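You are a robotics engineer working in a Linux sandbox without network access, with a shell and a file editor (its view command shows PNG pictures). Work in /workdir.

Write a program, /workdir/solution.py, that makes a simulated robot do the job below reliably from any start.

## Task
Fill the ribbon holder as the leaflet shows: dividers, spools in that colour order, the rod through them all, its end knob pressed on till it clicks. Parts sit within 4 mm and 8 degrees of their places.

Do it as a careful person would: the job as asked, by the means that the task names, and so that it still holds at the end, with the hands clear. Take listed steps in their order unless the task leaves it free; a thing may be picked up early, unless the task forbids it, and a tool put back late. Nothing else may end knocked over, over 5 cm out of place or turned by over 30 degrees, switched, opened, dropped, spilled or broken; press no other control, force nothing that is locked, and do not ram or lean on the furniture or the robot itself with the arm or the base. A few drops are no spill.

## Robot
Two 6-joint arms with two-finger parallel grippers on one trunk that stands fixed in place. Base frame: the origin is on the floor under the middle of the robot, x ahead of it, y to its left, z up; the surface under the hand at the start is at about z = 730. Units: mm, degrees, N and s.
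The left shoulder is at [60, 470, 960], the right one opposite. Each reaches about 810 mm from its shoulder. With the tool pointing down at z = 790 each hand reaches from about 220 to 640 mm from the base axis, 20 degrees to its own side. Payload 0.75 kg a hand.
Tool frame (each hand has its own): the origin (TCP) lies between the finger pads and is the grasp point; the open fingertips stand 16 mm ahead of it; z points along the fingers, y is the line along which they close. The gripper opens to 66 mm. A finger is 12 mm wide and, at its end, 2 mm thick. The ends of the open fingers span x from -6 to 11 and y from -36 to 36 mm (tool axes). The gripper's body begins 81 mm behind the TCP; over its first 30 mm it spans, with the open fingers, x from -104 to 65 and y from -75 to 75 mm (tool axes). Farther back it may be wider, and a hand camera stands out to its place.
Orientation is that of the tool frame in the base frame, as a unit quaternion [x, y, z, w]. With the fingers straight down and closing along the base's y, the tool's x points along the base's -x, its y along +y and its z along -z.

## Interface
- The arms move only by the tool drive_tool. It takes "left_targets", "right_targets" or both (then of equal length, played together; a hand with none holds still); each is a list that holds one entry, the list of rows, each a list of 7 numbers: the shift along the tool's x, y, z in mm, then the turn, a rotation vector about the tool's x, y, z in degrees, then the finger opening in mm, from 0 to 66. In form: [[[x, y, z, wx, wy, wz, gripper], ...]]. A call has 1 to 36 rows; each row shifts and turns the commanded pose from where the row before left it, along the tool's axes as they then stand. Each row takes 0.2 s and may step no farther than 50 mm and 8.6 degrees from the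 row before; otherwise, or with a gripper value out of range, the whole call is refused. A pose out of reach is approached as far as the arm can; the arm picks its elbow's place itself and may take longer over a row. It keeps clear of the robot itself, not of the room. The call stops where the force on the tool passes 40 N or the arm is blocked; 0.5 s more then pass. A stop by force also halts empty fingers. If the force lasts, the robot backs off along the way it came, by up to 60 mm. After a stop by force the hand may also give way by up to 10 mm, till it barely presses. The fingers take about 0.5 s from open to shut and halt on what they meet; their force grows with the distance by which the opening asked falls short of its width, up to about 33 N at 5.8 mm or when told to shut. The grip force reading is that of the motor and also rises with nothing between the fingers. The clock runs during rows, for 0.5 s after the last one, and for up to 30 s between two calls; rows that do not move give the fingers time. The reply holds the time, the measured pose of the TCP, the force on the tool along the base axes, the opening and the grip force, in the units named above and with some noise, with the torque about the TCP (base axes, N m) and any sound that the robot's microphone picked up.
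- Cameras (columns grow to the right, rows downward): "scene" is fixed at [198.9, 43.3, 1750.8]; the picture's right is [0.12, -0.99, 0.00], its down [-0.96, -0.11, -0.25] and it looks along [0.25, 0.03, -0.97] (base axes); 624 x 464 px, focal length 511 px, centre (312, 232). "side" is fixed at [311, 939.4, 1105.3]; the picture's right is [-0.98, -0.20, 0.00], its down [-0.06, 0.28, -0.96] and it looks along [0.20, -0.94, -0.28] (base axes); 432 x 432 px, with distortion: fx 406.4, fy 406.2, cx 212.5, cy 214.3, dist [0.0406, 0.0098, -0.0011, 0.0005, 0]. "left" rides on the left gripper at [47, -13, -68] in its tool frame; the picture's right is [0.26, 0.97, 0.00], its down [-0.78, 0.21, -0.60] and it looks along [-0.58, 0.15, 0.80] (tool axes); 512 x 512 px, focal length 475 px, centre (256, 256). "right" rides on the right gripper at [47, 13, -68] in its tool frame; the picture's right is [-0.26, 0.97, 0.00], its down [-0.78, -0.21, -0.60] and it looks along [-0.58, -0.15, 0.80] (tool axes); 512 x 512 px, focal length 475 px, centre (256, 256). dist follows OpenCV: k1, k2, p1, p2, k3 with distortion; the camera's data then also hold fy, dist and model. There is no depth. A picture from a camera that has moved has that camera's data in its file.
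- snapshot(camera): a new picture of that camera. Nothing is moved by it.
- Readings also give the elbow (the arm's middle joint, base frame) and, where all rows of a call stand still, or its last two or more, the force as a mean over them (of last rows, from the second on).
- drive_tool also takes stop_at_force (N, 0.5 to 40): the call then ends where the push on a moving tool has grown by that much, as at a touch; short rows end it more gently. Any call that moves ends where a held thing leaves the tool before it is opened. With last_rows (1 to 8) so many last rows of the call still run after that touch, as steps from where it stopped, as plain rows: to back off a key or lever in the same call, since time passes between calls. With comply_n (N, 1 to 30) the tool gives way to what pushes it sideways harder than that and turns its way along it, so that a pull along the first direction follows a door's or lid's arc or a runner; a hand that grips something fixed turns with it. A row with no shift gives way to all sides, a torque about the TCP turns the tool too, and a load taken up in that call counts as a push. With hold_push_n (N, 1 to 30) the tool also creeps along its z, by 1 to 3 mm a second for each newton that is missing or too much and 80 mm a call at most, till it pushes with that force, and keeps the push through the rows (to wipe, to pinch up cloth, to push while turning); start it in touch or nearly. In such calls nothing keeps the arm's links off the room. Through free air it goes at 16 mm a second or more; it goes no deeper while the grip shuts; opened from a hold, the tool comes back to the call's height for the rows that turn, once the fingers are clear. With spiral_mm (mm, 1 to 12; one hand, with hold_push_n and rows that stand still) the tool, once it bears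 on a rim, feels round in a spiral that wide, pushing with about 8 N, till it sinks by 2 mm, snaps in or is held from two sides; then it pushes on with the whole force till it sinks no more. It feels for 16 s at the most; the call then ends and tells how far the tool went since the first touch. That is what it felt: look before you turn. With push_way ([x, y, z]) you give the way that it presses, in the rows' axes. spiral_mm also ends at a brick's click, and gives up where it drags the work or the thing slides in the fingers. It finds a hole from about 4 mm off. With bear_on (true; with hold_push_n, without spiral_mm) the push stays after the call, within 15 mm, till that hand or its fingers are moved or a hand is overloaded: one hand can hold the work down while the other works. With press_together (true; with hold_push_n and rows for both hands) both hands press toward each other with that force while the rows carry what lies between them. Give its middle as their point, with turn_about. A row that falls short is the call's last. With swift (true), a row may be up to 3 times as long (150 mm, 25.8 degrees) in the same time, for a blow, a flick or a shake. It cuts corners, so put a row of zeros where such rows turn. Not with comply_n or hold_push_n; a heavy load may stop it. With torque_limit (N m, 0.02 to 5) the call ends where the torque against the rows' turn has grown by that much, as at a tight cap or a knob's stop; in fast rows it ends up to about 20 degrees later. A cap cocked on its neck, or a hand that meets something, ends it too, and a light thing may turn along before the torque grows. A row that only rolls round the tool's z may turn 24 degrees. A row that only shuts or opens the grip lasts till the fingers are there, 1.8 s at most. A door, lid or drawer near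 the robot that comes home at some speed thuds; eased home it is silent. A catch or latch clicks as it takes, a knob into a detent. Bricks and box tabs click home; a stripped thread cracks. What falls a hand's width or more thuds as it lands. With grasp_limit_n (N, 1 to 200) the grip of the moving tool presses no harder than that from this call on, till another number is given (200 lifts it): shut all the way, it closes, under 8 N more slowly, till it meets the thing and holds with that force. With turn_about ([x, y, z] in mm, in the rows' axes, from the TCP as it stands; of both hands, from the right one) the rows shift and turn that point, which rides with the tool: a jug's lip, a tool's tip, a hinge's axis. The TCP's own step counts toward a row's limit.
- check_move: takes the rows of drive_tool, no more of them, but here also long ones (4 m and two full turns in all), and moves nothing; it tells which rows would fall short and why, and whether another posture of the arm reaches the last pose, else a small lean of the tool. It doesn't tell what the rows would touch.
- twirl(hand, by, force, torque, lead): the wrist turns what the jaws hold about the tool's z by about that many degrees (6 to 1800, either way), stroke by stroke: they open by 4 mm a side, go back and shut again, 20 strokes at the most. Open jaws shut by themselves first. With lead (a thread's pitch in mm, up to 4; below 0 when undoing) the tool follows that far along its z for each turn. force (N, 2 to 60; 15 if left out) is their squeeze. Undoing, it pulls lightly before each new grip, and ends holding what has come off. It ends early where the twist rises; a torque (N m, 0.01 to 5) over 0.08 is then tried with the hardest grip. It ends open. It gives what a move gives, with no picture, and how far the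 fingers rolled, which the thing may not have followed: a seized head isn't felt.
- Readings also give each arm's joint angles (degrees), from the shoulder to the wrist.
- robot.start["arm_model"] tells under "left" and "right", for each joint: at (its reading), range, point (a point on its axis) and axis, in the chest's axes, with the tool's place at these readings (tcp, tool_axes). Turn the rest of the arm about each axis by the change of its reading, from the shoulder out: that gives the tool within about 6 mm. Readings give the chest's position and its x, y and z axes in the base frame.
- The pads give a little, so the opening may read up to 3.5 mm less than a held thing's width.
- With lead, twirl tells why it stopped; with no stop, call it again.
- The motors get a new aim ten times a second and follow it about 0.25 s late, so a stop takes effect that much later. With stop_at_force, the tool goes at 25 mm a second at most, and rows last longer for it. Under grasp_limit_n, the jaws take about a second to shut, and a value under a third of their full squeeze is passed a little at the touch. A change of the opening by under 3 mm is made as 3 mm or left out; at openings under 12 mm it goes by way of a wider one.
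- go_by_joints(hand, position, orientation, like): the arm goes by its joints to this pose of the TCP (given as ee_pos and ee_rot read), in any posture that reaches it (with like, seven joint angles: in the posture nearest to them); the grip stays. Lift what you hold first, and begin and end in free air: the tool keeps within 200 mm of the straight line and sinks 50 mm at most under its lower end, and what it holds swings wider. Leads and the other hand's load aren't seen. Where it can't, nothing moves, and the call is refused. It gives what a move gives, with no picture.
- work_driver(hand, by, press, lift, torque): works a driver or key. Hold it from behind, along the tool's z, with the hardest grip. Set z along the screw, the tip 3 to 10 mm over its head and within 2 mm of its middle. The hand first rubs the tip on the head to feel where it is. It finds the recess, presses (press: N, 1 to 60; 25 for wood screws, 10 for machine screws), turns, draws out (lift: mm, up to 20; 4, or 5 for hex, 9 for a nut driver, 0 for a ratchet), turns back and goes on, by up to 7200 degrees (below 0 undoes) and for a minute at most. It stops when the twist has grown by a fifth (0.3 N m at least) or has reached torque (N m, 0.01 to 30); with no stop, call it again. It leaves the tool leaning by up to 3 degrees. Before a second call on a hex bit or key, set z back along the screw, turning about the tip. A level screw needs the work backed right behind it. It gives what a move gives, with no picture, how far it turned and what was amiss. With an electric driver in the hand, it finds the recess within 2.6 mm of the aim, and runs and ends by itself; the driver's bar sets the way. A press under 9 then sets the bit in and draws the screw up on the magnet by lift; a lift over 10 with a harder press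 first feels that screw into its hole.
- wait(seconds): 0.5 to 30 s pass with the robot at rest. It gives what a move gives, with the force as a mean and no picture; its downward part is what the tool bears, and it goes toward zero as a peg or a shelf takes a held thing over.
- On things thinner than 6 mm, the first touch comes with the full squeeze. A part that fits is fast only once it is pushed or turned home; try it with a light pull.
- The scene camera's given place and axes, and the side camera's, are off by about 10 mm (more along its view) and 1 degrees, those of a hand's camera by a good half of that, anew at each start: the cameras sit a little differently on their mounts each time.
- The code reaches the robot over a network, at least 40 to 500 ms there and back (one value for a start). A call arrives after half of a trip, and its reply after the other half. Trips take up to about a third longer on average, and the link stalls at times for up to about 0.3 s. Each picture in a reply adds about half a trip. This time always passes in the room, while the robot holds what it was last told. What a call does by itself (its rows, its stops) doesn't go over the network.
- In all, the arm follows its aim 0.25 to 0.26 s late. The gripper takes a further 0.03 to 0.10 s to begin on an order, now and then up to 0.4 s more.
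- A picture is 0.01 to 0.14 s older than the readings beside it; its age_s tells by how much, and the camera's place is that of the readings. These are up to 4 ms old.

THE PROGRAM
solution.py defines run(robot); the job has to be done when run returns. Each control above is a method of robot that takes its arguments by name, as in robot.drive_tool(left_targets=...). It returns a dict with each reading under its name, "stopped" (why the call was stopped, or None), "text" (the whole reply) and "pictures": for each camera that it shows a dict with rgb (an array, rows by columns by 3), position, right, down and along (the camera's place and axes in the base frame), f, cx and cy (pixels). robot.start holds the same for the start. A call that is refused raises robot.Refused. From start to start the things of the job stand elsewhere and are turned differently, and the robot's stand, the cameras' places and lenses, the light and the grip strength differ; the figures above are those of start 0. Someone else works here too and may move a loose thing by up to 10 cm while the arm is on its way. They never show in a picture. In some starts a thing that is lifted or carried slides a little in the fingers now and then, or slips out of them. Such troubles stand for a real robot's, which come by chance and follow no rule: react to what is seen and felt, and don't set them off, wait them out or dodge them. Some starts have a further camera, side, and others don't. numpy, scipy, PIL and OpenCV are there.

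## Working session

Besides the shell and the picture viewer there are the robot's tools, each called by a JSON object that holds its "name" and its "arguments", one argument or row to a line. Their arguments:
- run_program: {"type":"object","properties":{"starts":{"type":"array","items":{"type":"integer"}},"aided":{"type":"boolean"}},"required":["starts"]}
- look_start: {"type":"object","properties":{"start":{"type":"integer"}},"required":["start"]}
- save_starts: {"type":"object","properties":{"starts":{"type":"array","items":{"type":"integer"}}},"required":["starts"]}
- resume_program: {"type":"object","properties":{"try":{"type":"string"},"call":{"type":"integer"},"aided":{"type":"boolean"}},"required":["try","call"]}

Start 0 reads:
clock: 0.0
left_ee_pos: [332.7, 117.5, 1022.5]
left_ee_rot: [0.002, 1.0, 0.006, -0.005]
left_ft_force: [-0.2, 0.3, 0.1]
left_torque: [-0.01, -0.01, 0.06]
left_opening: 66.1
left_grip_force: 0.1
left_joint angles: [52.2, 17.9, 0.0, 73.0, 0.1, 90.0, 52.0]
left_elbow: [151.0, 352.2, 1226.9]
right_ee_pos: [298.0, -190.0, 1085.7]
right_ee_rot: [-0.002, 1.0, -0.006, -0.004]
right_ft_force: [-0.4, -0.3, 1.1]
right_torque: [0.02, -0.01, -0.02]
right_opening: 66.1
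right_grip_force: 0.0
right_joint angles: [49.6, 2.3, 0.0, 82.3, 0.0, 96.3, 49.4]
right_elbow: [105.9, -415.0, 1256.9]
chest position: [0.1, 0.1, 960.1]
chest axes: [[1.0, 0.0, 0.0], [0.0, 1.0, 0.0], [0.0, 0.0, 1.0]]
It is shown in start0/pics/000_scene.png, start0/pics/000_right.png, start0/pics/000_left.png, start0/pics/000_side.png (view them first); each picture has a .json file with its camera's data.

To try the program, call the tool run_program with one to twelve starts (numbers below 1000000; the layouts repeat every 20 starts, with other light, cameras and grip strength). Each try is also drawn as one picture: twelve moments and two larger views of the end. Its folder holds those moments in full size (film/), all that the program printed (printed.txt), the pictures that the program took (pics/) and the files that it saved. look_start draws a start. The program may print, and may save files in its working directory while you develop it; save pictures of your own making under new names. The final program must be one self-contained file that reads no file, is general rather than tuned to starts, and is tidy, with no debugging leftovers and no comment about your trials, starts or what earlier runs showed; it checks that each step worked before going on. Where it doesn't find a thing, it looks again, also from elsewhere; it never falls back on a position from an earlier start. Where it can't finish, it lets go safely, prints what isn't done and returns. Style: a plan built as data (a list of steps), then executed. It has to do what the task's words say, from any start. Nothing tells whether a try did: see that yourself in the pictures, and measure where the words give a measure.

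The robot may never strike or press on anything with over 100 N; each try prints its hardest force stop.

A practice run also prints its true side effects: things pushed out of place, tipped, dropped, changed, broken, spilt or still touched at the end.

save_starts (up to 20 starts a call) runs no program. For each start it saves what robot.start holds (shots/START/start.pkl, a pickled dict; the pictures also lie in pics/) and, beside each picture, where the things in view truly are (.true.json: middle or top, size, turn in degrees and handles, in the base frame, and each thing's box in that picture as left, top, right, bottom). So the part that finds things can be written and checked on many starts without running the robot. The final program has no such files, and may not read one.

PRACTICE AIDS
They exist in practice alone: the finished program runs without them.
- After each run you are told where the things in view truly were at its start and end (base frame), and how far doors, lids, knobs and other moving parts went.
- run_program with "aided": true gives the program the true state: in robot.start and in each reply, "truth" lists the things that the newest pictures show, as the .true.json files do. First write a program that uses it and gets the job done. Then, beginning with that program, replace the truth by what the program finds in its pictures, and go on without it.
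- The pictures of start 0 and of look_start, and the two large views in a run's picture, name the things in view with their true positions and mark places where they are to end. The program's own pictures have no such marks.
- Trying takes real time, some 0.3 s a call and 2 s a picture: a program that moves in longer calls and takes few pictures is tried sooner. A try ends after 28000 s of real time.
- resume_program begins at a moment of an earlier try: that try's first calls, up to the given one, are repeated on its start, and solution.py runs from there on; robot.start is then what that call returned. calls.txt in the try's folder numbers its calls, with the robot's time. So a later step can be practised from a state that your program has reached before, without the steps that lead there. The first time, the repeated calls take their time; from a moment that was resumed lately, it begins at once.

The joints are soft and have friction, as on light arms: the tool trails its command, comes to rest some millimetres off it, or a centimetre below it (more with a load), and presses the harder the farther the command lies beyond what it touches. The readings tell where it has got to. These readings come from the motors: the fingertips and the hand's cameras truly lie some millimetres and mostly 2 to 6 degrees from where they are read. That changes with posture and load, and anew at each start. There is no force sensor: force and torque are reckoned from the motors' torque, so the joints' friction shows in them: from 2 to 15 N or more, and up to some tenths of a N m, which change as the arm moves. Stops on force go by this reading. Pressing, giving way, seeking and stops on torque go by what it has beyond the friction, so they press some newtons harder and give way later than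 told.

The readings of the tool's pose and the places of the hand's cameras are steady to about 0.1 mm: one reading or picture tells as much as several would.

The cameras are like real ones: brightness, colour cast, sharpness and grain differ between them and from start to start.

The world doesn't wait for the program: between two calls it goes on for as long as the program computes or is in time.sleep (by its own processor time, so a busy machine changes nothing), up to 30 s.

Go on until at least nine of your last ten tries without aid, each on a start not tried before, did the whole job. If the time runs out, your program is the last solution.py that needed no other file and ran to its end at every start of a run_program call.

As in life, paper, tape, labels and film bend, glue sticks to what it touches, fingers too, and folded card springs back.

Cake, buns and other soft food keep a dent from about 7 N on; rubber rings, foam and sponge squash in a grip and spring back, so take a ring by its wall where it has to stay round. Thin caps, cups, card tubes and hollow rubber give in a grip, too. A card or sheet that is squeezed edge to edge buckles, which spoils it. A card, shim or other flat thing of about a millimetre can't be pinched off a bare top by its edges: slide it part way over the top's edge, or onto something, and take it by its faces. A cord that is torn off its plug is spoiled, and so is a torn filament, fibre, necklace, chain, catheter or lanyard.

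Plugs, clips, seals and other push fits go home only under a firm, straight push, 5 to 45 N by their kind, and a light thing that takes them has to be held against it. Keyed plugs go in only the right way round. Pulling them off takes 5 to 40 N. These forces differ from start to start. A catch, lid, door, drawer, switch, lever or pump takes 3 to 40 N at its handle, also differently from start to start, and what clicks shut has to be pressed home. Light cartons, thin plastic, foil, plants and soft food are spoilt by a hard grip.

```bash
cd /workdir; ls -laR . | head -50; cat start0/pics/*.json; nproc; free -g; python3 -V
```

```text
.:
total 16
drwxr-xr-x  4 agent agent 4096 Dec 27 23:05 .
drwxr-xr-x 22 root  root  4096 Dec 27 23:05 ..
drwxr-xr-x  2 agent agent 4096 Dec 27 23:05 pics
drwxr-xr-x  3 agent agent 4096 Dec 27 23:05 start0

./pics:
total 8
drwxr-xr-x 2 agent agent 4096 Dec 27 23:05 .
drwxr-xr-x 4 agent agent 4096 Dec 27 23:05 ..

./start0:
total 12
drwxr-xr-x 3 agent agent 4096 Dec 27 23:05 .
drwxr-xr-x 4 agent agent 4096 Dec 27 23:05 ..
drwxr-xr-x 2 agent agent 4096 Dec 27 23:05 pics

./start0/pics:
total 1388
drwxr-xr-x 2 agent agent   4096 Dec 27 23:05 .
drwxr-xr-x 3 agent agent   4096 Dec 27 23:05 ..
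-rw-r--r-- 1 agent agent    196 Jan  1  1970 000_left.json
-rw-r--r-- 1 agent agent 388910 Jan  1  1970 000_left.png
-rw-r--r-- 1 agent agent    198 Jan  1  1970 000_right.json
-rw-r--r-- 1 agent agent 315690 Jan  1  1970 000_right.png
-rw-r--r-- 1 agent agent    194 Jan  1  1970 000_scene.json
-rw-r--r-- 1 agent agent 424017 Jan  1  1970 000_scene.png
-rw-r--r-- 1 agent agent    274 Jan  1  1970 000_side.json
-rw-r--r-- 1 agent agent 261240 Jan  1  1970 000_side.png
{"position": [285.5, 104.2, 1091.0], "right": [-0.2526, 0.9675, 0.0146], "down": [0.7837, 0.1956, 0.5895], "along": [0.5675, 0.1604, -0.8076], "f": 474.7, "cx": 256.0, "cy": 256.0, "age_s": 0.041}{"position": [251.1, -176.7, 1154.8], "right": [0.2539, 0.9671, -0.0151], "down": [0.7829, -0.1963, 0.5904], "along": [0.5679, -0.1617, -0.807], "f": 474.7, "cx": 256.0, "cy": 256.0, "age_s": 0.039}{"position": [198.9, 43.3, 1750.8], "right": [0.115, -0.9934, 0.0], "down": [-0.9625, -0.1114, -0.2474], "along": [0.2457, 0.0285, -0.9689], "f": 510.8, "cx": 312.0, "cy": 232.0, "age_s": 0.041}{"position": [311.0, 939.4, 1105.3], "right": [-0.9788, -0.205, 0.0], "down": [-0.0579, 0.2764, -0.9593], "along": [0.1967, -0.9389, -0.2824], "f": 406.4, "cx": 212.5, "cy": 214.3, "fy": 406.2, "dist": [0.0406, 0.0098, -0.0011, 0.0005, 0], "model": "radial", "age_s": 0.038}2
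               total        used        free      shared  buff/cache   available
Mem:               3           0           3           0           0           3
Swap:              0           0           0
Python 3.13.15
```

View /workdir/start0/pics/000_scene.png

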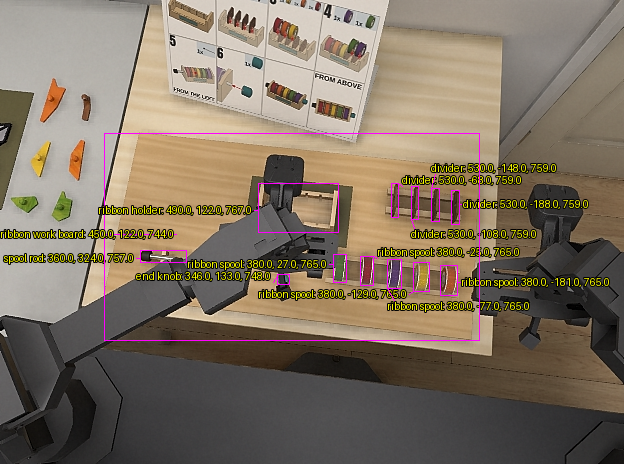

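View /workdir/start0/pics/000_right.png

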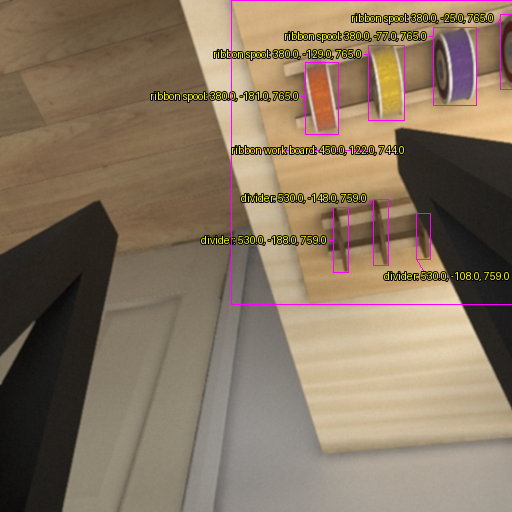

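View /workdir/start0/pics/000_left.png

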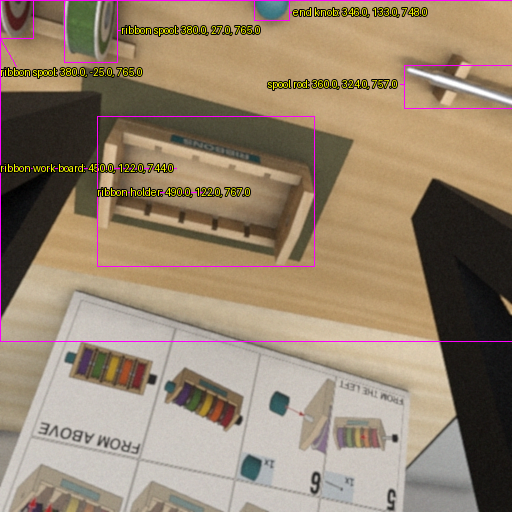

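View /workdir/start0/pics/000_side.png

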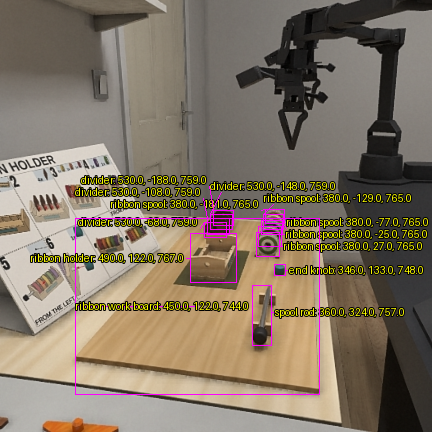

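{"name": "save_starts", "arguments": {
  "starts": [0,1,2,3,4,5,6,7,8,9,10,11,12,13,14,15,16,17,18,19]
}}

```text
shots/0: start.pkl, pics/000_scene.true.json, pics/000_right.true.json, pics/000_left.true.json, pics/000_side.true.json
shots/1: start.pkl, pics/000_scene.true.json, pics/000_right.true.json, pics/000_left.true.json, pics/000_side.true.json
shots/2: start.pkl, pics/000_scene.true.json, pics/000_right.true.json, pics/000_left.true.json, pics/000_side.true.json
shots/3: start.pkl, pics/000_scene.true.json, pics/000_right.true.json, pics/000_left.true.json, pics/000_side.true.json
shots/4: start.pkl, pics/000_scene.true.json, pics/000_right.true.json, pics/000_left.true.json, pics/000_side.true.json
shots/5: start.pkl, pics/000_scene.true.json, pics/000_right.true.json, pics/000_left.true.json, pics/000_side.true.json
shots/6: start.pkl, pics/000_scene.true.json, pics/000_right.true.json, pics/000_left.true.json, pics/000_side.true.json
shots/7: start.pkl, pics/000_scene.true.json, pics/000_right.true.json, pics/000_left.true.json, pics/000_side.true.json
shots/8: start.pkl, pics/000_scene.true.json, pics/000_right.true.json, pics/000_left.true.json, pics/000_side.true.json
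shots/9: start.pkl, pics/000_scene.true.json, pics/000_right.true.json, pics/000_left.true.json, pics/000_side.true.json
shots/10: start.pkl, pics/000_scene.true.json, pics/000_right.true.json, pics/000_left.true.json, pics/000_side.true.json
shots/11: start.pkl, pics/000_scene.true.json, pics/000_right.true.json, pics/000_left.true.json, pics/000_side.true.json
shots/12: start.pkl, pics/000_scene.true.json, pics/000_right.true.json, pics/000_left.true.json, pics/000_side.true.json
shots/13: start.pkl, pics/000_scene.true.json, pics/000_right.true.json, pics/000_left.true.json, pics/000_side.true.json
shots/14: start.pkl, pics/000_scene.true.json, pics/000_right.true.json, pics/000_left.true.json, pics/000_side.true.json
shots/15: start.pkl, pics/000_scene.true.json, pics/000_right.true.json, pics/000_left.true.json, pics/000_side.true.json
shots/16: start.pkl, pics/000_scene.true.json, pics/000_right.true.json, pics/000_left.true.json, pics/000_side.true.json
shots/17: start.pkl, pics/000_scene.true.json, pics/000_right.true.json, pics/000_left.true.json, pics/000_side.true.json
shots/18: start.pkl, pics/000_scene.true.json, pics/000_right.true.json, pics/000_left.true.json, pics/000_side.true.json
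shots/19: start.pkl, pics/000_scene.true.json, pics/000_right.true.json, pics/000_left.true.json, pics/000_side.true.json
```

```bash
cd /workdir; ls -la shots/0 shots/0/pics; cat shots/0/pics/000_scene.true.json; python3 -c "
import pickle
s=pickle.load(open('shots/0/start.pkl','rb'))
for k,v in s.items():
    if k=='pictures':
        for c,p in v.items(): print(c,{a:(b if a!='rgb' else b.shape) for a,b in p.items()})
    else: print(k,':',v)
"; pip list 2>/dev/null
```

```text
shots/0:
total 2948
drwxr-xr-x  3 agent agent    4096 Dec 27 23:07 .
drwxr-xr-x 22 agent agent    4096 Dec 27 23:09 ..
drwxr-xr-x  2 agent agent    4096 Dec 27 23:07 pics
-rw-r--r--  1 agent agent 3006448 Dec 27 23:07 start.pkl

shots/0/pics:
total 1404
drwxr-xr-x 2 agent agent   4096 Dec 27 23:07 .
drwxr-xr-x 3 agent agent   4096 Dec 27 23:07 ..
-rw-r--r-- 1 agent agent    196 Jan  1  1970 000_left.json
-rw-r--r-- 1 agent agent 401848 Jan  1  1970 000_left.png
-rw-r--r-- 1 agent agent   2006 Jan  1  1970 000_left.true.json
-rw-r--r-- 1 agent agent    198 Jan  1  1970 000_right.json
-rw-r--r-- 1 agent agent 314852 Jan  1  1970 000_right.png
-rw-r--r-- 1 agent agent   2076 Jan  1  1970 000_right.true.json
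-rw-r--r-- 1 agent agent    194 Jan  1  1970 000_scene.json
-rw-r--r-- 1 agent agent 419932 Jan  1  1970 000_scene.png
-rw-r--r-- 1 agent agent   2228 Jan  1  1970 000_scene.true.json
-rw-r--r-- 1 agent agent    274 Jan  1  1970 000_side.json
-rw-r--r-- 1 agent agent 252505 Jan  1  1970 000_side.png
-rw-r--r-- 1 agent agent   2227 Jan  1  1970 000_side.true.json
{"time_s": 0.0, "things": [{"name": "ribbon spool", "centre": [380.0, -25.0, 765.0], "size": [53.0, 53.0, 18.0], "yaw": 0.0, "tilt": 90, "foot_top_z": [739.0, 792.0], "box": [360, 256, 373, 285]}, {"name": "ribbon spool", "centre": [380.0, -181.0, 765.0], "size": [53.0, 53.0, 18.0], "yaw": 0.0, "tilt": 90, "foot_top_z": [739.0, 792.0], "box": [440, 265, 457, 295]}, {"name": "ribbon spool", "centre": [380.0, -129.0, 765.0], "size": [53.0, 53.0, 18.0], "yaw": 0.0, "tilt": 90, "foot_top_z": [739.0, 792.0], "box": [413, 262, 429, 291]}, {"name": "ribbon spool", "centre": [380.0, 27.0, 765.0], "size": [53.0, 53.0, 18.0], "yaw": 0.0, "tilt": 90, "foot_top_z": [739.0, 792.0], "box": [333, 254, 346, 282]}, {"name": "ribbon spool", "centre": [380.0, -77.0, 765.0], "size": [53.0, 53.0, 18.0], "yaw": 0.0, "tilt": 90, "foot_top_z": [739.0, 792.0], "box": [387, 259, 401, 288]}, {"name": "divider", "centre": [530.0, -68.0, 759.0], "size": [4.0, 62.0, 41.0], "yaw": -90.0, "tilt": 0, "foot_top_z": [739.0, 780.0], "box": [391, 183, 398, 217]}, {"name": "divider", "centre": [530.0, -108.0, 759.0], "size": [4.0, 62.0, 41.0], "yaw": -90.0, "tilt": 0, "foot_top_z": [739.0, 780.0], "box": [411, 186, 418, 219]}, {"name": "divider", "centre": [530.0, -148.0, 759.0], "size": [4.0, 62.0, 41.0], "yaw": -90.0, "tilt": 0, "foot_top_z": [739.0, 780.0], "box": [431, 188, 439, 221]}, {"name": "divider", "centre": [530.0, -188.0, 759.0], "size":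 [4.0, 62.0, 41.0], "yaw": -90.0, "tilt": 0, "foot_top_z": [739.0, 780.0], "box": [451, 190, 459, 224]}, {"name": "spool rod", "centre": [360.0, 324.0, 757.0], "size": [22.0, 22.0, 182.0], "yaw": -179.0, "tilt": 90, "foot_top_z": [746.0, 768.0], "box": [140, 250, 186, 262]}, {"name": "end knob", "centre": [346.0, 133.0, 748.0], "size": [22.0, 22.0, 18.0], "yaw": 7.0, "tilt": 0, "foot_top_z": [739.0, 757.0], "box": [277, 274, 289, 284]}, {"name": "ribbon work board", "centre": [450.0, 122.0, 744.0], "size": [720.0, 350.0, 29.0], "yaw": -90.0, "tilt": 0, "foot_top_z": [730.0, 759.0], "box": [104, 133, 479, 340]}, {"name": "ribbon holder", "centre": [490.0, 122.0, 767.0], "size": [152.0, 72.0, 53.0], "yaw": -90.0, "tilt": 0, "foot_top_z": [740.0, 793.0], "box": [258, 183, 338, 232]}]}stopped : None
text : clock: 0.0
left_ee_pos: [332.7, 117.5, 1022.5]
left_ee_rot: [0.002, 1.0, 0.006, -0.005]
left_ft_force: [-0.2, 0.3, 0.1]
left_torque: [-0.01, -0.01, 0.06]
left_opening: 66.1
left_grip_force: 0.1
left_joint angles: [52.2, 17.9, 0.0, 73.0, 0.1, 90.0, 52.0]
left_elbow: [151.0, 352.2, 1226.9]
right_ee_pos: [298.0, -190.0, 1085.7]
right_ee_rot: [-0.002, 1.0, -0.006, -0.004]
right_ft_force: [-0.4, -0.3, 1.1]
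right_torque: [0.02, -0.01, -0.02]
right_opening: 66.1
right_grip_force: 0.0
right_joint angles: [49.6, 2.3, 0.0, 82.3, 0.0, 96.3, 49.4]
right_elbow: [105.9, -415.0, 1256.9]
chest position: [0.1, 0.1, 960.1]
chest axes: [[1.0, 0.0, 0.0], [0.0, 1.0, 0.0], [0.0, 0.0, 1.0]]
clock : 0.0
left_ee_pos : [332.7, 117.5, 1022.5]
left_ee_rot : [0.002, 1.0, 0.006, -0.005]
left_ft_force : [-0.2, 0.3, 0.1]
left_torque : [-0.01, -0.01, 0.06]
left_opening : 66.1
left_grip_force : 0.1
left_joint angles : [52.2, 17.9, 0.0, 73.0, 0.1, 90.0, 52.0]
left_elbow : [151.0, 352.2, 1226.9]
right_ee_pos : [298.0, -190.0, 1085.7]
right_ee_rot : [-0.002, 1.0, -0.006, -0.004]
right_ft_force : [-0.4, -0.3, 1.1]
right_torque : [0.02, -0.01, -0.02]
right_opening : 66.1
right_grip_force : 0.0
right_joint angles : [49.6, 2.3, 0.0, 82.3, 0.0, 96.3, 49.4]
right_elbow : [105.9, -415.0, 1256.9]
chest position : [0.1, 0.1, 960.1]
chest axes : [[1.0, 0.0, 0.0], [0.0, 1.0, 0.0], [0.0, 0.0, 1.0]]
scene {'position': array([ 198.9,   43.3, 1750.8]), 'right': array([ 0.115 , -0.9934,  0.    ]), 'down': array([-0.9625, -0.1114, -0.2474]), 'along': array([ 0.2457,  0.0285, -0.9689]), 'f': 510.8, 'cx': 312.0, 'cy': 232.0, 'age_s': 0.041, 'rgb': (464, 624, 3)}
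right {'position': array([ 251.1, -176.7, 1154.8]), 'right': array([ 0.2539,  0.9671, -0.0151]), 'down': array([ 0.7829, -0.1963,  0.5904]), 'along': array([ 0.5679, -0.1617, -0.807 ]), 'f': 474.7, 'cx': 256.0, 'cy': 256.0, 'age_s': 0.039, 'rgb': (512, 512, 3)}
left {'position': array([ 285.5,  104.2, 1091. ]), 'right': array([-0.2526,  0.9675,  0.0146]), 'down': array([0.7837, 0.1956, 0.5895]), 'along': array([ 0.5675,  0.1604, -0.8076]), 'f': 474.7, 'cx': 256.0, 'cy': 256.0, 'age_s': 0.041, 'rgb': (512, 512, 3)}
side {'position': array([ 311. ,  939.4, 1105.3]), 'right': array([-0.9788, -0.205 ,  0.    ]), 'down': array([-0.0579,  0.2764, -0.9593]), 'along': array([ 0.1967, -0.9389, -0.2824]), 'f': 406.4, 'cx': 212.5, 'cy': 214.3, 'fy': 406.2, 'dist': array([ 0.0406,  0.0098, -0.0011,  0.0005,  0.    ]), 'model': 'radial', 'age_s': 0.038, 'rgb': (432, 432, 3)}
arm_model : {'left': {'at': [52.24, 17.92, 0.0, 73.04, 0.06, 89.98, 52.03], 'range': [[-175.0, 175.0], [-104.0, 70.0], [0.0, 0.0], [2.0, 178.0], [-175.0, 175.0], [-105.0, 126.0], [-175.0, 175.0]], 'point': [[60.0, 470.0, -48.0], [60.0, 470.0, 0.0], [60.0, 470.0, 0.0], [151.2, 352.2, 267.1], [273.7, 194.1, 263.8], [334.9, 115.1, 262.1], [333.8, 116.4, 157.4]], 'axis': [[0.0, 0.0, -1.0], [0.7906, 0.6124, 0.0], [0.0, 0.0, 0.0], [0.7906, 0.6124, 0.0], [-0.6123, 0.7905, 0.0167], [0.7906, 0.6124, -0.001], [0.0108, -0.0123, 0.9999]], 'slides': [False, False, False, False, False, False, False], 'tcp': [332.8, 117.5, 62.4], 'tool_axes': [[-0.9999, 0.0028, 0.0101], [0.0029, 0.9999, 0.0123], [-0.01, 0.0123, -0.9999]]}, 'right': {'at': [49.63, 2.35, 0.0, 82.27, -0.01, 96.29, 49.41], 'range': [[-175.0, 175.0], [-104.0, 70.0], [0.0, 0.0], [2.0, 178.0], [-175.0, 175.0], [-105.0, 126.0], [-175.0, 175.0]], 'point': [[60.0, -470.0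, -48.0], [60.0, -470.0, 0.0], [60.0, -470.0, 0.0], [106.5, -415.3, 297.3], [235.5, -263.6, 316.1], [299.9, -187.7, 325.4], [298.9, -189.0, 220.7]], 'axis': [[0.0, 0.0, 1.0], [-0.7619, 0.6477, 0.0], [0.0, 0.0, 0.0], [-0.7619, 0.6477, 0.0], [0.6448, 0.7585, 0.0938], [-0.7619, 0.6477, -0.0001], [-0.0101, -0.0121, -0.9999]], 'slides': [False, False, False, False, False, False, False], 'tcp': [298.0, -190.2, 125.7], 'tool_axes': [[-1.0, -0.0031, 0.0094], [-0.0032, 0.9999, -0.0121], [-0.0093, -0.0121, -0.9999]]}}
```

```bash
cd /workdir; mkdir -p tmp; cat > tmp/mont.py <<'E'
import pickle,cv2,numpy as np,json
ims=[]
for i in range(20):
    s=pickle.load(open(f'shots/{i}/start.pkl','rb'))
    p=s['pictures']
    print(i,{c:(p[c]['rgb'].shape[:2],p[c]['f'],'dist' in p[c]) for c in p}, p['scene']['position'],p['scene']['along'], s['left_ee_pos'],s['right_ee_pos'], s['arm_model']['left']['point'][1],s['chest position'])
    im=cv2.resize(p['scene']['rgb'],(624,464))[:,:,::-1].copy()
    cv2.putText(im,str(i),(5,25),0,1,(0,0,255),2)
    ims.append(im)
for k in range(0,20,6):
    q=ims[k:k+6]
    while len(q)<6:q.append(np.zeros_like(ims[0]))
    cv2.imwrite(f'tmp/m{k//6}.png',np.vstack([np.hstack(q[:3]),np.hstack(q[3:])]))
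for i in range(20):
    t=json.load(open(f'shots/{i}/pics/000_scene.true.json'))['things']
    print(i)
    for n in ['ribbon work board','ribbon holder','spool rod','end knob','divider','ribbon spool']:
        print('  ',n,[(x['centre'],x['yaw']) for x in t if x['name']==n], [x['size'] for x in t if x['name']==n][:1])
E
python3 tmp/mont.py
```

```text
0 {'scene': ((464, 624), 510.8, False), 'right': ((512, 512), 474.7, False), 'left': ((512, 512), 474.7, False), 'side': ((432, 432), 406.4, True)} [ 198.9   43.3 1750.8] [ 0.2457  0.0285 -0.9689] [332.7, 117.5, 1022.5] [298.0, -190.0, 1085.7] [60.0, 470.0, 0.0] [0.1, 0.1, 960.1]
1 {'scene': ((464, 624), 637.4, False), 'right': ((512, 512), 474.7, False), 'left': ((512, 512), 474.7, False), 'side': ((432, 432), 511.5, True)} [ -75.6  189.6 2010.4] [ 0.375  -0.1194 -0.9193] [326.9, 134.6, 1014.9] [268.4, -105.6, 1067.2] [60.0, 470.0, 0.0] [0.1, 0.1, 960.0]
2 {'scene': ((464, 624), 637.4, False), 'right': ((512, 512), 474.7, False), 'left': ((512, 512), 474.7, False), 'side': ((432, 432), 471.9, True)} [  38.9   88.5 2017.9] [ 3.202e-01 -1.000e-04 -9.474e-01] [340.7, 91.1, 999.9] [321.0, -147.9, 1064.3] [60.0, 470.0, 0.0] [-0.1, -0.1, 960.2]
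3 {'scene': ((464, 624), 637.4, False), 'right': ((512, 512), 474.7, False), 'left': ((512, 512), 474.7, False), 'side': ((432, 432), 419.0, True)} [ -47.6   76.2 2030. ] [ 0.3359 -0.1266 -0.9333] [350.9, 25.8, 957.2] [397.8, -412.4, 1047.6] [60.0, 470.0, 0.0] [-0.1, 0.1, 960.1]
4 {'scene': ((464, 624), 570.8, False), 'right': ((512, 512), 474.7, False), 'left': ((512, 512), 474.7, False), 'side': ((432, 432), 434.7, True)} [ 166.    50.5 1692. ] [ 0.3391 -0.0055 -0.9407] [276.0, 86.1, 1068.2] [360.3, -210.5, 1049.2] [60.0, 470.0, 0.0] [0.0, 0.1, 960.0]
5 {'scene': ((464, 624), 521.2, False), 'right': ((512, 512), 474.7, False), 'left': ((512, 512), 474.7, False), 'side': ((432, 432), 577.2, True)} [ 115.5  -70.7 1689.2] [ 0.2742  0.0642 -0.9595] [346.7, 62.6, 1021.5] [414.9, -260.6, 1029.4] [60.0, 470.0, 0.0] [0.0, -0.1, 960.1]
6 {'scene': ((464, 624), 465.3, False), 'right': ((512, 512), 474.7, False), 'left': ((512, 512), 474.7, False), 'side': ((432, 432), 462.3, True)} [ 156.9 -178.2 1664. ] [ 0.3079  0.1597 -0.9379] [349.7, 35.6, 957.3] [344.9, -297.4, 1068.4] [60.0, 470.0, 0.0] [-0.2, 0.0, 960.1]
7 {'scene': ((464, 624), 637.4, False), 'right': ((512, 512), 474.7, False), 'left': ((512, 512), 474.7, False), 'side': ((432, 432), 506.6, True)} [  55.1   58.1 2023.4] [ 0.298   0.0212 -0.9543] [330.9, 123.9, 1042.4] [313.1, -163.7, 1050.4] [60.0, 470.0, 0.0] [0.2, -0.1, 959.9]
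8 {'scene': ((464, 624), 453.6, False), 'right': ((512, 512), 474.7, False), 'left': ((512, 512), 474.7, False), 'side': ((432, 432), 456.0, True)} [ 501.5  223.4 1708.2] [-0.1272 -0.1778 -0.9758] [323.1, 142.1, 1051.7] [309.8, -170.2, 1085.7] [60.0, 470.0, 0.0] [0.0, -0.1, 959.8]
9 {'scene': ((464, 624), 637.4, False), 'right': ((512, 512), 474.7, False), 'left': ((512, 512), 474.7, False), 'side': ((432, 432), 577.2, True)} [  40.3  223.7 1688.8] [ 0.3712 -0.1035 -0.9228] [315.0, 160.5, 1047.6] [326.0, -134.0, 1026.6] [60.0, 470.0, 0.0] [-0.1, 0.1, 960.0]
10 {'scene': ((464, 624), 453.7, False), 'right': ((512, 512), 474.7, False), 'left': ((512, 512), 474.7, False), 'side': ((432, 432), 391.8, True)} [ 213.4 -187.2 1717.1] [ 0.171   0.052  -0.9839] [351.4, -8.4, 956.6] [303.1, -410.5, 990.4] [60.0, 470.0, 0.0] [0.1, 0.1, 960.0]
11 {'scene': ((464, 624), 560.0, False), 'right': ((512, 512), 474.7, False), 'left': ((512, 512), 474.7, False), 'side': ((432, 432), 431.1, True)} [ 393.3  -32.6 1743.7] [ 0.0578 -0.0378 -0.9976] [341.7, 84.7, 997.2] [391.0, -298.8, 1018.2] [60.0, 470.0, 0.0] [-0.1, -0.0, 959.9]
12 {'scene': ((464, 624), 472.7, False), 'right': ((512, 512), 474.7, False), 'left': ((512, 512), 474.7, False), 'side': ((432, 432), 502.2, True)} [ 255.9   72.9 1708.4] [ 0.1768  0.0316 -0.9837] [268.5, 108.3, 1063.7] [326.5, -133.4, 1022.3] [60.0, 470.0, 0.0] [0.0, 0.0, 960.2]
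13 {'scene': ((464, 624), 637.4, False), 'right': ((512, 512), 474.7, False), 'left': ((512, 512), 474.7, False), 'side': ((432, 432), 533.9, True)} [  74.5  307.3 2055.3] [ 0.2309 -0.1779 -0.9566] [313.5, 163.4, 1056.7] [274.8, -88.2, 1063.6] [60.0, 470.0, 0.0] [-0.0, -0.0, 960.2]
14 {'scene': ((464, 624), 550.4, False), 'right': ((512, 512), 474.7, False), 'left': ((512, 512), 474.7, False), 'side': ((432, 432), 429.5, True)} [ 197.    -7.  1730.9] [ 0.1862 -0.0181 -0.9824] [351.6, -10.6, 956.2] [320.8, -328.9, 1081.4] [60.0, 470.0, 0.0] [0.1, 0.0, 960.1]
15 {'scene': ((464, 624), 481.8, False), 'right': ((512, 512), 474.7, False), 'left': ((512, 512), 474.7, False), 'side': ((432, 432), 514.3, True)} [ 100.4  -16.2 1666.7] [ 0.2982  0.124  -0.9464] [308.9, 172.3, 1086.5] [374.9, -181.6, 981.2] [60.0, 470.0, 0.0] [-0.0, -0.0, 959.9]
16 {'scene': ((464, 624), 434.4, False), 'right': ((512, 512), 474.7, False), 'left': ((512, 512), 474.7, False), 'side': ((432, 432), 424.2, True)} [ 337.1   -5.3 1720. ] [ 0.1476  0.0482 -0.9879] [277.3, 80.2, 1065.3] [314.8, -158.7, 1037.3] [60.0, 470.0, 0.0] [0.1, -0.0, 960.1]
17 {'scene': ((464, 624), 473.6, False), 'right': ((512, 512), 474.7, False), 'left': ((512, 512), 474.7, False), 'side': ((432, 432), 378.0, True)} [ 611.8  165.4 1718.1] [-0.2519 -0.1424 -0.9572] [339.3, 96.7, 994.2] [307.1, -174.7, 1057.8] [60.0, 470.0, 0.0] [0.0, -0.0, 960.1]
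18 {'scene': ((464, 624), 566.6, False), 'right': ((512, 512), 474.7, False), 'left': ((512, 512), 474.7, False), 'side': ((432, 432), 414.5, True)} [ 199.6  220.8 1730.8] [ 0.1967 -0.1465 -0.9694] [305.0, 179.4, 1081.6] [335.2, -109.9, 1020.2] [60.0, 470.0, 0.0] [0.1, 0.1, 960.1]
19 {'scene': ((464, 624), 511.2, False), 'right': ((512, 512), 474.7, False), 'left': ((512, 512), 474.7, False), 'side': ((432, 432), 577.2, True)} [ 189.3  227.4 1719.4] [ 0.1667 -0.1768 -0.97  ] [332.4, 118.0, 1024.7] [259.5, -127.0, 1075.8] [60.0, 470.0, 0.0] [-0.1, -0.0, 960.0]
0
   ribbon work board [([450.0, 122.0, 744.0], -90.0)] [[720.0, 350.0, 29.0]]
   ribbon holder [([490.0, 122.0, 767.0], -90.0)] [[152.0, 72.0, 53.0]]
   spool rod [([360.0, 324.0, 757.0], -179.0)] [[22.0, 22.0, 182.0]]
   end knob [([346.0, 133.0, 748.0], 7.0)] [[22.0, 22.0, 18.0]]
   divider [([530.0, -68.0, 759.0], -90.0), ([530.0, -108.0, 759.0], -90.0), ([530.0, -148.0, 759.0], -90.0), ([530.0, -188.0, 759.0], -90.0)] [[4.0, 62.0, 41.0]]
   ribbon spool [([380.0, -25.0, 765.0], 0.0), ([380.0, -181.0, 765.0], 0.0), ([380.0, -129.0, 765.0], 0.0), ([380.0, 27.0, 765.0], 0.0), ([380.0, -77.0, 765.0], 0.0)] [[53.0, 53.0, 18.0]]
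1
   ribbon work board [([400.0, 172.0, 744.0], -90.0)] [[720.0, 350.0, 29.0]]
   ribbon holder [([440.0, 172.0, 767.0], -90.0)] [[152.0, 72.0, 53.0]]
   spool rod [([310.0, 374.0, 757.0], -179.0)] [[22.0, 22.0, 182.0]]
   end knob [([325.0, 231.0, 748.0], 84.0)] [[22.0, 22.0, 18.0]]
   divider [([480.0, -18.0, 759.0], -90.0), ([480.0, -58.0, 759.0], -90.0), ([480.0, -98.0, 759.0], -90.0), ([480.0, -138.0, 759.0], -90.0)] [[4.0, 62.0, 41.0]]
   ribbon spool [([330.0, 25.0, 765.0], 0.0), ([330.0, -131.0, 765.0], 0.0), ([330.0, -79.0, 765.0], 0.0), ([330.0, 77.0, 765.0], 0.0), ([330.0, -27.0, 765.0], 0.0)] [[53.0, 53.0, 18.0]]
2
   ribbon work board [([450.0, 122.0, 744.0], -90.0)] [[720.0, 350.0, 29.0]]
   ribbon holder [([490.0, 122.0, 767.0], -90.0)] [[152.0, 72.0, 53.0]]
   spool rod [([360.0, 324.0, 757.0], -179.0)] [[22.0, 22.0, 182.0]]
   end knob [([407.0, 85.0, 748.0], 68.0)] [[22.0, 22.0, 18.0]]
   divider [([530.0, -68.0, 759.0], -90.0), ([530.0, -108.0, 759.0], -90.0), ([530.0, -148.0, 759.0], -90.0), ([530.0, -188.0, 759.0], -90.0)] [[4.0, 62.0, 41.0]]
   ribbon spool [([380.0, -25.0, 765.0], 0.0), ([380.0, -181.0, 765.0], 0.0), ([380.0, -129.0, 765.0], 0.0), ([380.0, 27.0, 765.0], 0.0), ([380.0, -77.0, 765.0], 0.0)] [[53.0, 53.0, 18.0]]
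3
   ribbon work board [([400.0, 22.0, 744.0], -90.0)] [[720.0, 350.0, 29.0]]
   ribbon holder [([440.0, 22.0, 767.0], -90.0)] [[152.0, 72.0, 53.0]]
   spool rod [([310.0, 224.0, 757.0], -179.0)] [[22.0, 22.0, 182.0]]
   end knob [([354.0, -19.0, 748.0], -73.0)] [[22.0, 22.0, 18.0]]
   divider [([480.0, -168.0, 759.0], -90.0), ([480.0, -208.0, 759.0], -90.0), ([480.0, -248.0, 759.0], -90.0), ([480.0, -288.0, 759.0], -90.0)] [[4.0, 62.0, 41.0]]
   ribbon spool [([330.0, -125.0, 765.0], 0.0), ([330.0, -281.0, 765.0], 0.0), ([330.0, -229.0, 765.0], 0.0), ([330.0, -73.0, 765.0], 0.0), ([330.0, -177.0, 765.0], 0.0)] [[53.0, 53.0, 18.0]]
4
   ribbon work board [([500.0, 122.0, 744.0], -90.0)] [[720.0, 350.0, 29.0]]
   ribbon holder [([540.0, 122.0, 767.0], -90.0)] [[152.0, 72.0, 53.0]]
   spool rod [([410.0, 324.0, 757.0], -179.0)] [[22.0, 22.0, 182.0]]
   end knob [([432.0, 172.0, 748.0], -152.0)] [[22.0, 22.0, 18.0]]
   divider [([580.0, -68.0, 759.0], -90.0), ([580.0, -108.0, 759.0], -90.0), ([580.0, -148.0, 759.0], -90.0), ([580.0, -188.0, 759.0], -90.0)] [[4.0, 62.0, 41.0]]
   ribbon spool [([430.0, -25.0, 765.0], 0.0), ([430.0, -181.0, 765.0], 0.0), ([430.0, -129.0, 765.0], 0.0), ([430.0, 27.0, 765.0], 0.0), ([430.0, -77.0, 765.0], 0.0)] [[53.0, 53.0, 18.0]]
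5
   ribbon work board [([400.0, 122.0, 744.0], -90.0)] [[720.0, 350.0, 29.0]]
   ribbon holder [([440.0, 122.0, 767.0], -90.0)] [[152.0, 72.0, 53.0]]
   spool rod [([310.0, 324.0, 757.0], -179.0)] [[22.0, 22.0, 182.0]]
   end knob [([384.0, 14.0, 749.0], 180.0)] [[22.0, 22.0, 18.0]]
   divider [([480.0, -68.0, 759.0], -90.0), ([480.0, -108.0, 759.0], -90.0), ([480.0, -148.0, 759.0], -90.0), ([480.0, -188.0, 759.0], -90.0)] [[4.0, 62.0, 41.0]]
   ribbon spool [([330.0, -25.0, 765.0], 0.0), ([330.0, -181.0, 765.0], 0.0), ([330.0, -129.0, 765.0], 0.0), ([330.0, 27.0, 765.0], 0.0), ([330.0, -77.0, 765.0], 0.0)] [[53.0, 53.0, 18.0]]
6
   ribbon work board [([450.0, 72.0, 744.0], -90.0)] [[720.0, 350.0, 29.0]]
   ribbon holder [([490.0, 72.0, 767.0], -90.0)] [[152.0, 72.0, 53.0]]
   spool rod [([360.0, 274.0, 757.0], -179.0)] [[22.0, 22.0, 182.0]]
   end knob [([350.0, 47.0, 748.0], 52.0)] [[22.0, 22.0, 18.0]]
   divider [([530.0, -118.0, 759.0], -90.0), ([530.0, -158.0, 759.0], -90.0), ([530.0, -198.0, 759.0], -90.0), ([530.0, -238.0, 759.0], -90.0)] [[4.0, 62.0, 41.0]]
   ribbon spool [([380.0, -75.0, 765.0], 0.0), ([380.0, -231.0, 765.0], 0.0), ([380.0, -179.0, 765.0], 0.0), ([380.0, -23.0, 765.0], 0.0), ([380.0, -127.0, 765.0], 0.0)] [[53.0, 53.0, 18.0]]
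7
   ribbon work board [([450.0, 122.0, 744.0], -90.0)] [[720.0, 350.0, 29.0]]
   ribbon holder [([490.0, 122.0, 767.0], -90.0)] [[152.0, 72.0, 53.0]]
   spool rod [([360.0, 324.0, 757.0], -179.0)] [[22.0, 22.0, 182.0]]
   end knob [([374.0, 146.0, 748.0], 86.0)] [[22.0, 22.0, 18.0]]
   divider [([530.0, -68.0, 759.0], -90.0), ([530.0, -108.0, 759.0], -90.0), ([530.0, -148.0, 759.0], -90.0), ([530.0, -188.0, 759.0], -90.0)] [[4.0, 62.0, 41.0]]
   ribbon spool [([380.0, -25.0, 765.0], 0.0), ([380.0, -181.0, 765.0], 0.0), ([380.0, -129.0, 765.0], 0.0), ([380.0, 27.0, 765.0], 0.0), ([380.0, -77.0, 765.0], 0.0)] [[53.0, 53.0, 18.0]]
8
   ribbon work board [([400.0, 122.0, 744.0], -90.0)] [[720.0, 350.0, 29.0]]
   ribbon holder [([440.0, 122.0, 767.0], -90.0)] [[152.0, 72.0, 53.0]]
   spool rod [([310.0, 324.0, 757.0], -179.0)] [[22.0, 22.0, 182.0]]
   end knob [([364.0, 163.0, 748.0], 170.0)] [[22.0, 22.0, 18.0]]
   divider [([480.0, -68.0, 759.0], -90.0), ([480.0, -108.0, 759.0], -90.0), ([480.0, -148.0, 759.0], -90.0), ([480.0, -188.0, 759.0], -90.0)] [[4.0, 62.0, 41.0]]
   ribbon spool [([330.0, -25.0, 765.0], 0.0), ([330.0, -181.0, 765.0], 0.0), ([330.0, -129.0, 765.0], 0.0), ([330.0, 27.0, 765.0], 0.0), ([330.0, -77.0, 765.0], 0.0)] [[53.0, 53.0, 18.0]]
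9
   ribbon work board [([400.0, 172.0, 744.0], -90.0)] [[720.0, 350.0, 29.0]]
   ribbon holder [([440.0, 172.0, 767.0], -90.0)] [[152.0, 72.0, 53.0]]
   spool rod [([310.0, 374.0, 757.0], -179.0)] [[22.0, 22.0, 182.0]]
   end knob [([333.0, 235.0, 748.0], 75.0)] [[22.0, 22.0, 18.0]]
   divider [([480.0, -18.0, 759.0], -90.0), ([480.0, -58.0, 759.0], -90.0), ([480.0, -98.0, 759.0], -90.0), ([480.0, -138.0, 759.0], -90.0)] [[4.0, 62.0, 41.0]]
   ribbon spool [([330.0, 25.0, 765.0], 0.0), ([330.0, -131.0, 765.0], 0.0), ([330.0, -79.0, 765.0], 0.0), ([330.0, 77.0, 765.0], 0.0), ([330.0, -27.0, 765.0], 0.0)] [[53.0, 53.0, 18.0]]
10
   ribbon work board [([400.0, -28.0, 744.0], -90.0)] [[720.0, 350.0, 29.0]]
   ribbon holder [([440.0, -28.0, 767.0], -90.0)] [[152.0, 72.0, 53.0]]
   spool rod [([310.0, 174.0, 757.0], -179.0)] [[22.0, 22.0, 182.0]]
   end knob [([348.0, -66.0, 748.0], 163.0)] [[22.0, 22.0, 18.0]]
   divider [([480.0, -218.0, 759.0], -90.0), ([480.0, -258.0, 759.0], -90.0), ([480.0, -298.0, 759.0], -90.0), ([480.0, -338.0, 759.0], -90.0)] [[4.0, 62.0, 41.0]]
   ribbon spool [([330.0, -175.0, 765.0], 0.0), ([330.0, -331.0, 765.0], 0.0), ([330.0, -279.0, 765.0], 0.0), ([330.0, -123.0, 765.0], 0.0), ([330.0, -227.0, 765.0], 0.0)] [[53.0, 53.0, 18.0]]
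11
   ribbon work board [([450.0, 72.0, 744.0], -90.0)] [[720.0, 350.0, 29.0]]
   ribbon holder [([490.0, 72.0, 767.0], -90.0)] [[152.0, 72.0, 53.0]]
   spool rod [([360.0, 274.0, 757.0], -179.0)] [[22.0, 22.0, 182.0]]
   end knob [([416.0, 110.0, 749.0], 37.0)] [[22.0, 22.0, 18.0]]
   divider [([530.0, -118.0, 759.0], -90.0), ([530.0, -158.0, 759.0], -90.0), ([530.0, -198.0, 759.0], -90.0), ([530.0, -238.0, 759.0], -90.0)] [[4.0, 62.0, 41.0]]
   ribbon spool [([380.0, -75.0, 765.0], 0.0), ([380.0, -231.0, 765.0], 0.0), ([380.0, -179.0, 765.0], 0.0), ([380.0, -23.0, 765.0], 0.0), ([380.0, -127.0, 765.0], 0.0)] [[53.0, 53.0, 18.0]]
12
   ribbon work board [([450.0, 172.0, 744.0], -90.0)] [[720.0, 350.0, 29.0]]
   ribbon holder [([490.0, 172.0, 767.0], -90.0)] [[152.0, 72.0, 53.0]]
   spool rod [([360.0, 374.0, 757.0], -179.0)] [[22.0, 22.0, 182.0]]
   end knob [([402.0, 276.0, 748.0], -127.0)] [[22.0, 22.0, 18.0]]
   divider [([530.0, -18.0, 759.0], -90.0), ([530.0, -58.0, 759.0], -90.0), ([530.0, -98.0, 759.0], -90.0), ([530.0, -138.0, 759.0], -90.0)] [[4.0, 62.0, 41.0]]
   ribbon spool [([380.0, 25.0, 765.0], 0.0), ([380.0, -131.0, 765.0], 0.0), ([380.0, -79.0, 765.0], 0.0), ([380.0, 77.0, 765.0], 0.0), ([380.0, -27.0, 765.0], 0.0)] [[53.0, 53.0, 18.0]]
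13
   ribbon work board [([400.0, 172.0, 744.0], -90.0)] [[720.0, 350.0, 29.0]]
   ribbon holder [([440.0, 172.0, 767.0], -90.0)] [[152.0, 72.0, 53.0]]
   spool rod [([310.0, 374.0, 757.0], -179.0)] [[22.0, 22.0, 182.0]]
   end knob [([301.0, 180.0, 748.0], 78.0)] [[22.0, 22.0, 18.0]]
   divider [([480.0, -18.0, 759.0], -90.0), ([480.0, -58.0, 759.0], -90.0), ([480.0, -98.0, 759.0], -90.0), ([480.0, -138.0, 759.0], -90.0)] [[4.0, 62.0, 41.0]]
   ribbon spool [([330.0, 25.0, 765.0], 0.0), ([330.0, -131.0, 765.0], 0.0), ([330.0, -79.0, 765.0], 0.0), ([330.0, 77.0, 765.0], 0.0), ([330.0, -27.0, 765.0], 0.0)] [[53.0, 53.0, 18.0]]
14
   ribbon work board [([400.0, 22.0, 744.0], -90.0)] [[720.0, 350.0, 29.0]]
   ribbon holder [([440.0, 22.0, 767.0], -90.0)] [[152.0, 72.0, 53.0]]
   spool rod [([310.0, 224.0, 757.0], -179.0)] [[22.0, 22.0, 182.0]]
   end knob [([320.0, 21.0, 748.0], 38.0)] [[22.0, 22.0, 18.0]]
   divider [([480.0, -168.0, 759.0], -90.0), ([480.0, -208.0, 759.0], -90.0), ([480.0, -248.0, 759.0], -90.0), ([480.0, -288.0, 759.0], -90.0)] [[4.0, 62.0, 41.0]]
   ribbon spool [([330.0, -125.0, 765.0], 0.0), ([330.0, -281.0, 765.0], 0.0), ([330.0, -229.0, 765.0], 0.0), ([330.0, -73.0, 765.0], 0.0), ([330.0, -177.0, 765.0], 0.0)] [[53.0, 53.0, 18.0]]
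15
   ribbon work board [([400.0, 172.0, 744.0], -90.0)] [[720.0, 350.0, 29.0]]
   ribbon holder [([440.0, 172.0, 767.0], -90.0)] [[152.0, 72.0, 53.0]]
   spool rod [([310.0, 374.0, 757.0], -179.0)] [[22.0, 22.0, 182.0]]
   end knob [([357.0, 166.0, 748.0], 152.0)] [[22.0, 22.0, 18.0]]
   divider [([480.0, -18.0, 759.0], -90.0), ([480.0, -58.0, 759.0], -90.0), ([480.0, -98.0, 759.0], -90.0), ([480.0, -138.0, 759.0], -90.0)] [[4.0, 62.0, 41.0]]
   ribbon spool [([330.0, 25.0, 765.0], 0.0), ([330.0, -131.0, 765.0], 0.0), ([330.0, -79.0, 765.0], 0.0), ([330.0, 77.0, 765.0], 0.0), ([330.0, -27.0, 765.0], 0.0)] [[53.0, 53.0, 18.0]]
16
   ribbon work board [([500.0, 122.0, 744.0], -90.0)] [[720.0, 350.0, 29.0]]
   ribbon holder [([540.0, 122.0, 767.0], -90.0)] [[152.0, 72.0, 53.0]]
   spool rod [([410.0, 324.0, 757.0], -179.0)] [[22.0, 22.0, 182.0]]
   end knob [([454.0, 92.0, 748.0], -78.0)] [[22.0, 22.0, 18.0]]
   divider [([580.0, -68.0, 759.0], -90.0), ([580.0, -108.0, 759.0], -90.0), ([580.0, -148.0, 759.0], -90.0), ([580.0, -188.0, 759.0], -90.0)] [[4.0, 62.0, 41.0]]
   ribbon spool [([430.0, -25.0, 765.0], 0.0), ([430.0, -181.0, 765.0], 0.0), ([430.0, -129.0, 765.0], 0.0), ([430.0, 27.0, 765.0], 0.0), ([430.0, -77.0, 765.0], 0.0)] [[53.0, 53.0, 18.0]]
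17
   ribbon work board [([450.0, 122.0, 744.0], -90.0)] [[720.0, 350.0, 29.0]]
   ribbon holder [([490.0, 122.0, 767.0], -90.0)] [[152.0, 72.0, 53.0]]
   spool rod [([360.0, 324.0, 757.0], -179.0)] [[22.0, 22.0, 182.0]]
   end knob [([428.0, 138.0, 749.0], 105.0)] [[22.0, 22.0, 18.0]]
   divider [([530.0, -68.0, 759.0], -90.0), ([530.0, -108.0, 759.0], -90.0), ([530.0, -148.0, 759.0], -90.0), ([530.0, -188.0, 759.0], -90.0)] [[4.0, 62.0, 41.0]]
   ribbon spool [([380.0, -25.0, 765.0], 0.0), ([380.0, -181.0, 765.0], 0.0), ([380.0, -129.0, 765.0], 0.0), ([380.0, 27.0, 765.0], 0.0), ([380.0, -77.0, 765.0], 0.0)] [[53.0, 53.0, 18.0]]
18
   ribbon work board [([400.0, 172.0, 744.0], -90.0)] [[720.0, 350.0, 29.0]]
   ribbon holder [([440.0, 172.0, 767.0], -90.0)] [[152.0, 72.0, 53.0]]
   spool rod [([310.0, 374.0, 757.0], -179.0)] [[22.0, 22.0, 182.0]]
   end knob [([360.0, 193.0, 748.0], -172.0)] [[22.0, 22.0, 18.0]]
   divider [([480.0, -18.0, 759.0], -90.0), ([480.0, -58.0, 759.0], -90.0), ([480.0, -98.0, 759.0], -90.0), ([480.0, -138.0, 759.0], -90.0)] [[4.0, 62.0, 41.0]]
   ribbon spool [([330.0, 25.0, 765.0], 0.0), ([330.0, -131.0, 765.0], 0.0), ([330.0, -79.0, 765.0], 0.0), ([330.0, 77.0, 765.0], 0.0), ([330.0, -27.0, 765.0], 0.0)] [[53.0, 53.0, 18.0]]
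19
   ribbon work board [([400.0, 172.0, 744.0], -90.0)] [[720.0, 350.0, 29.0]]
   ribbon holder [([440.0, 172.0, 767.0], -90.0)] [[152.0, 72.0, 53.0]]
   spool rod [([310.0, 374.0, 757.0], -179.0)] [[22.0, 22.0, 182.0]]
   end knob [([297.0, 167.0, 748.0], 150.0)] [[22.0, 22.0, 18.0]]
   divider [([480.0, -18.0, 759.0], -90.0), ([480.0, -58.0, 759.0], -90.0), ([480.0, -98.0, 759.0], -90.0), ([480.0, -138.0, 759.0], -90.0)] [[4.0, 62.0, 41.0]]
   ribbon spool [([330.0, 25.0, 765.0], 0.0), ([330.0, -131.0, 765.0], 0.0), ([330.0, -79.0, 765.0], 0.0), ([330.0, 77.0, 765.0], 0.0), ([330.0, -27.0, 765.0], 0.0)] [[53.0, 53.0, 18.0]]
```

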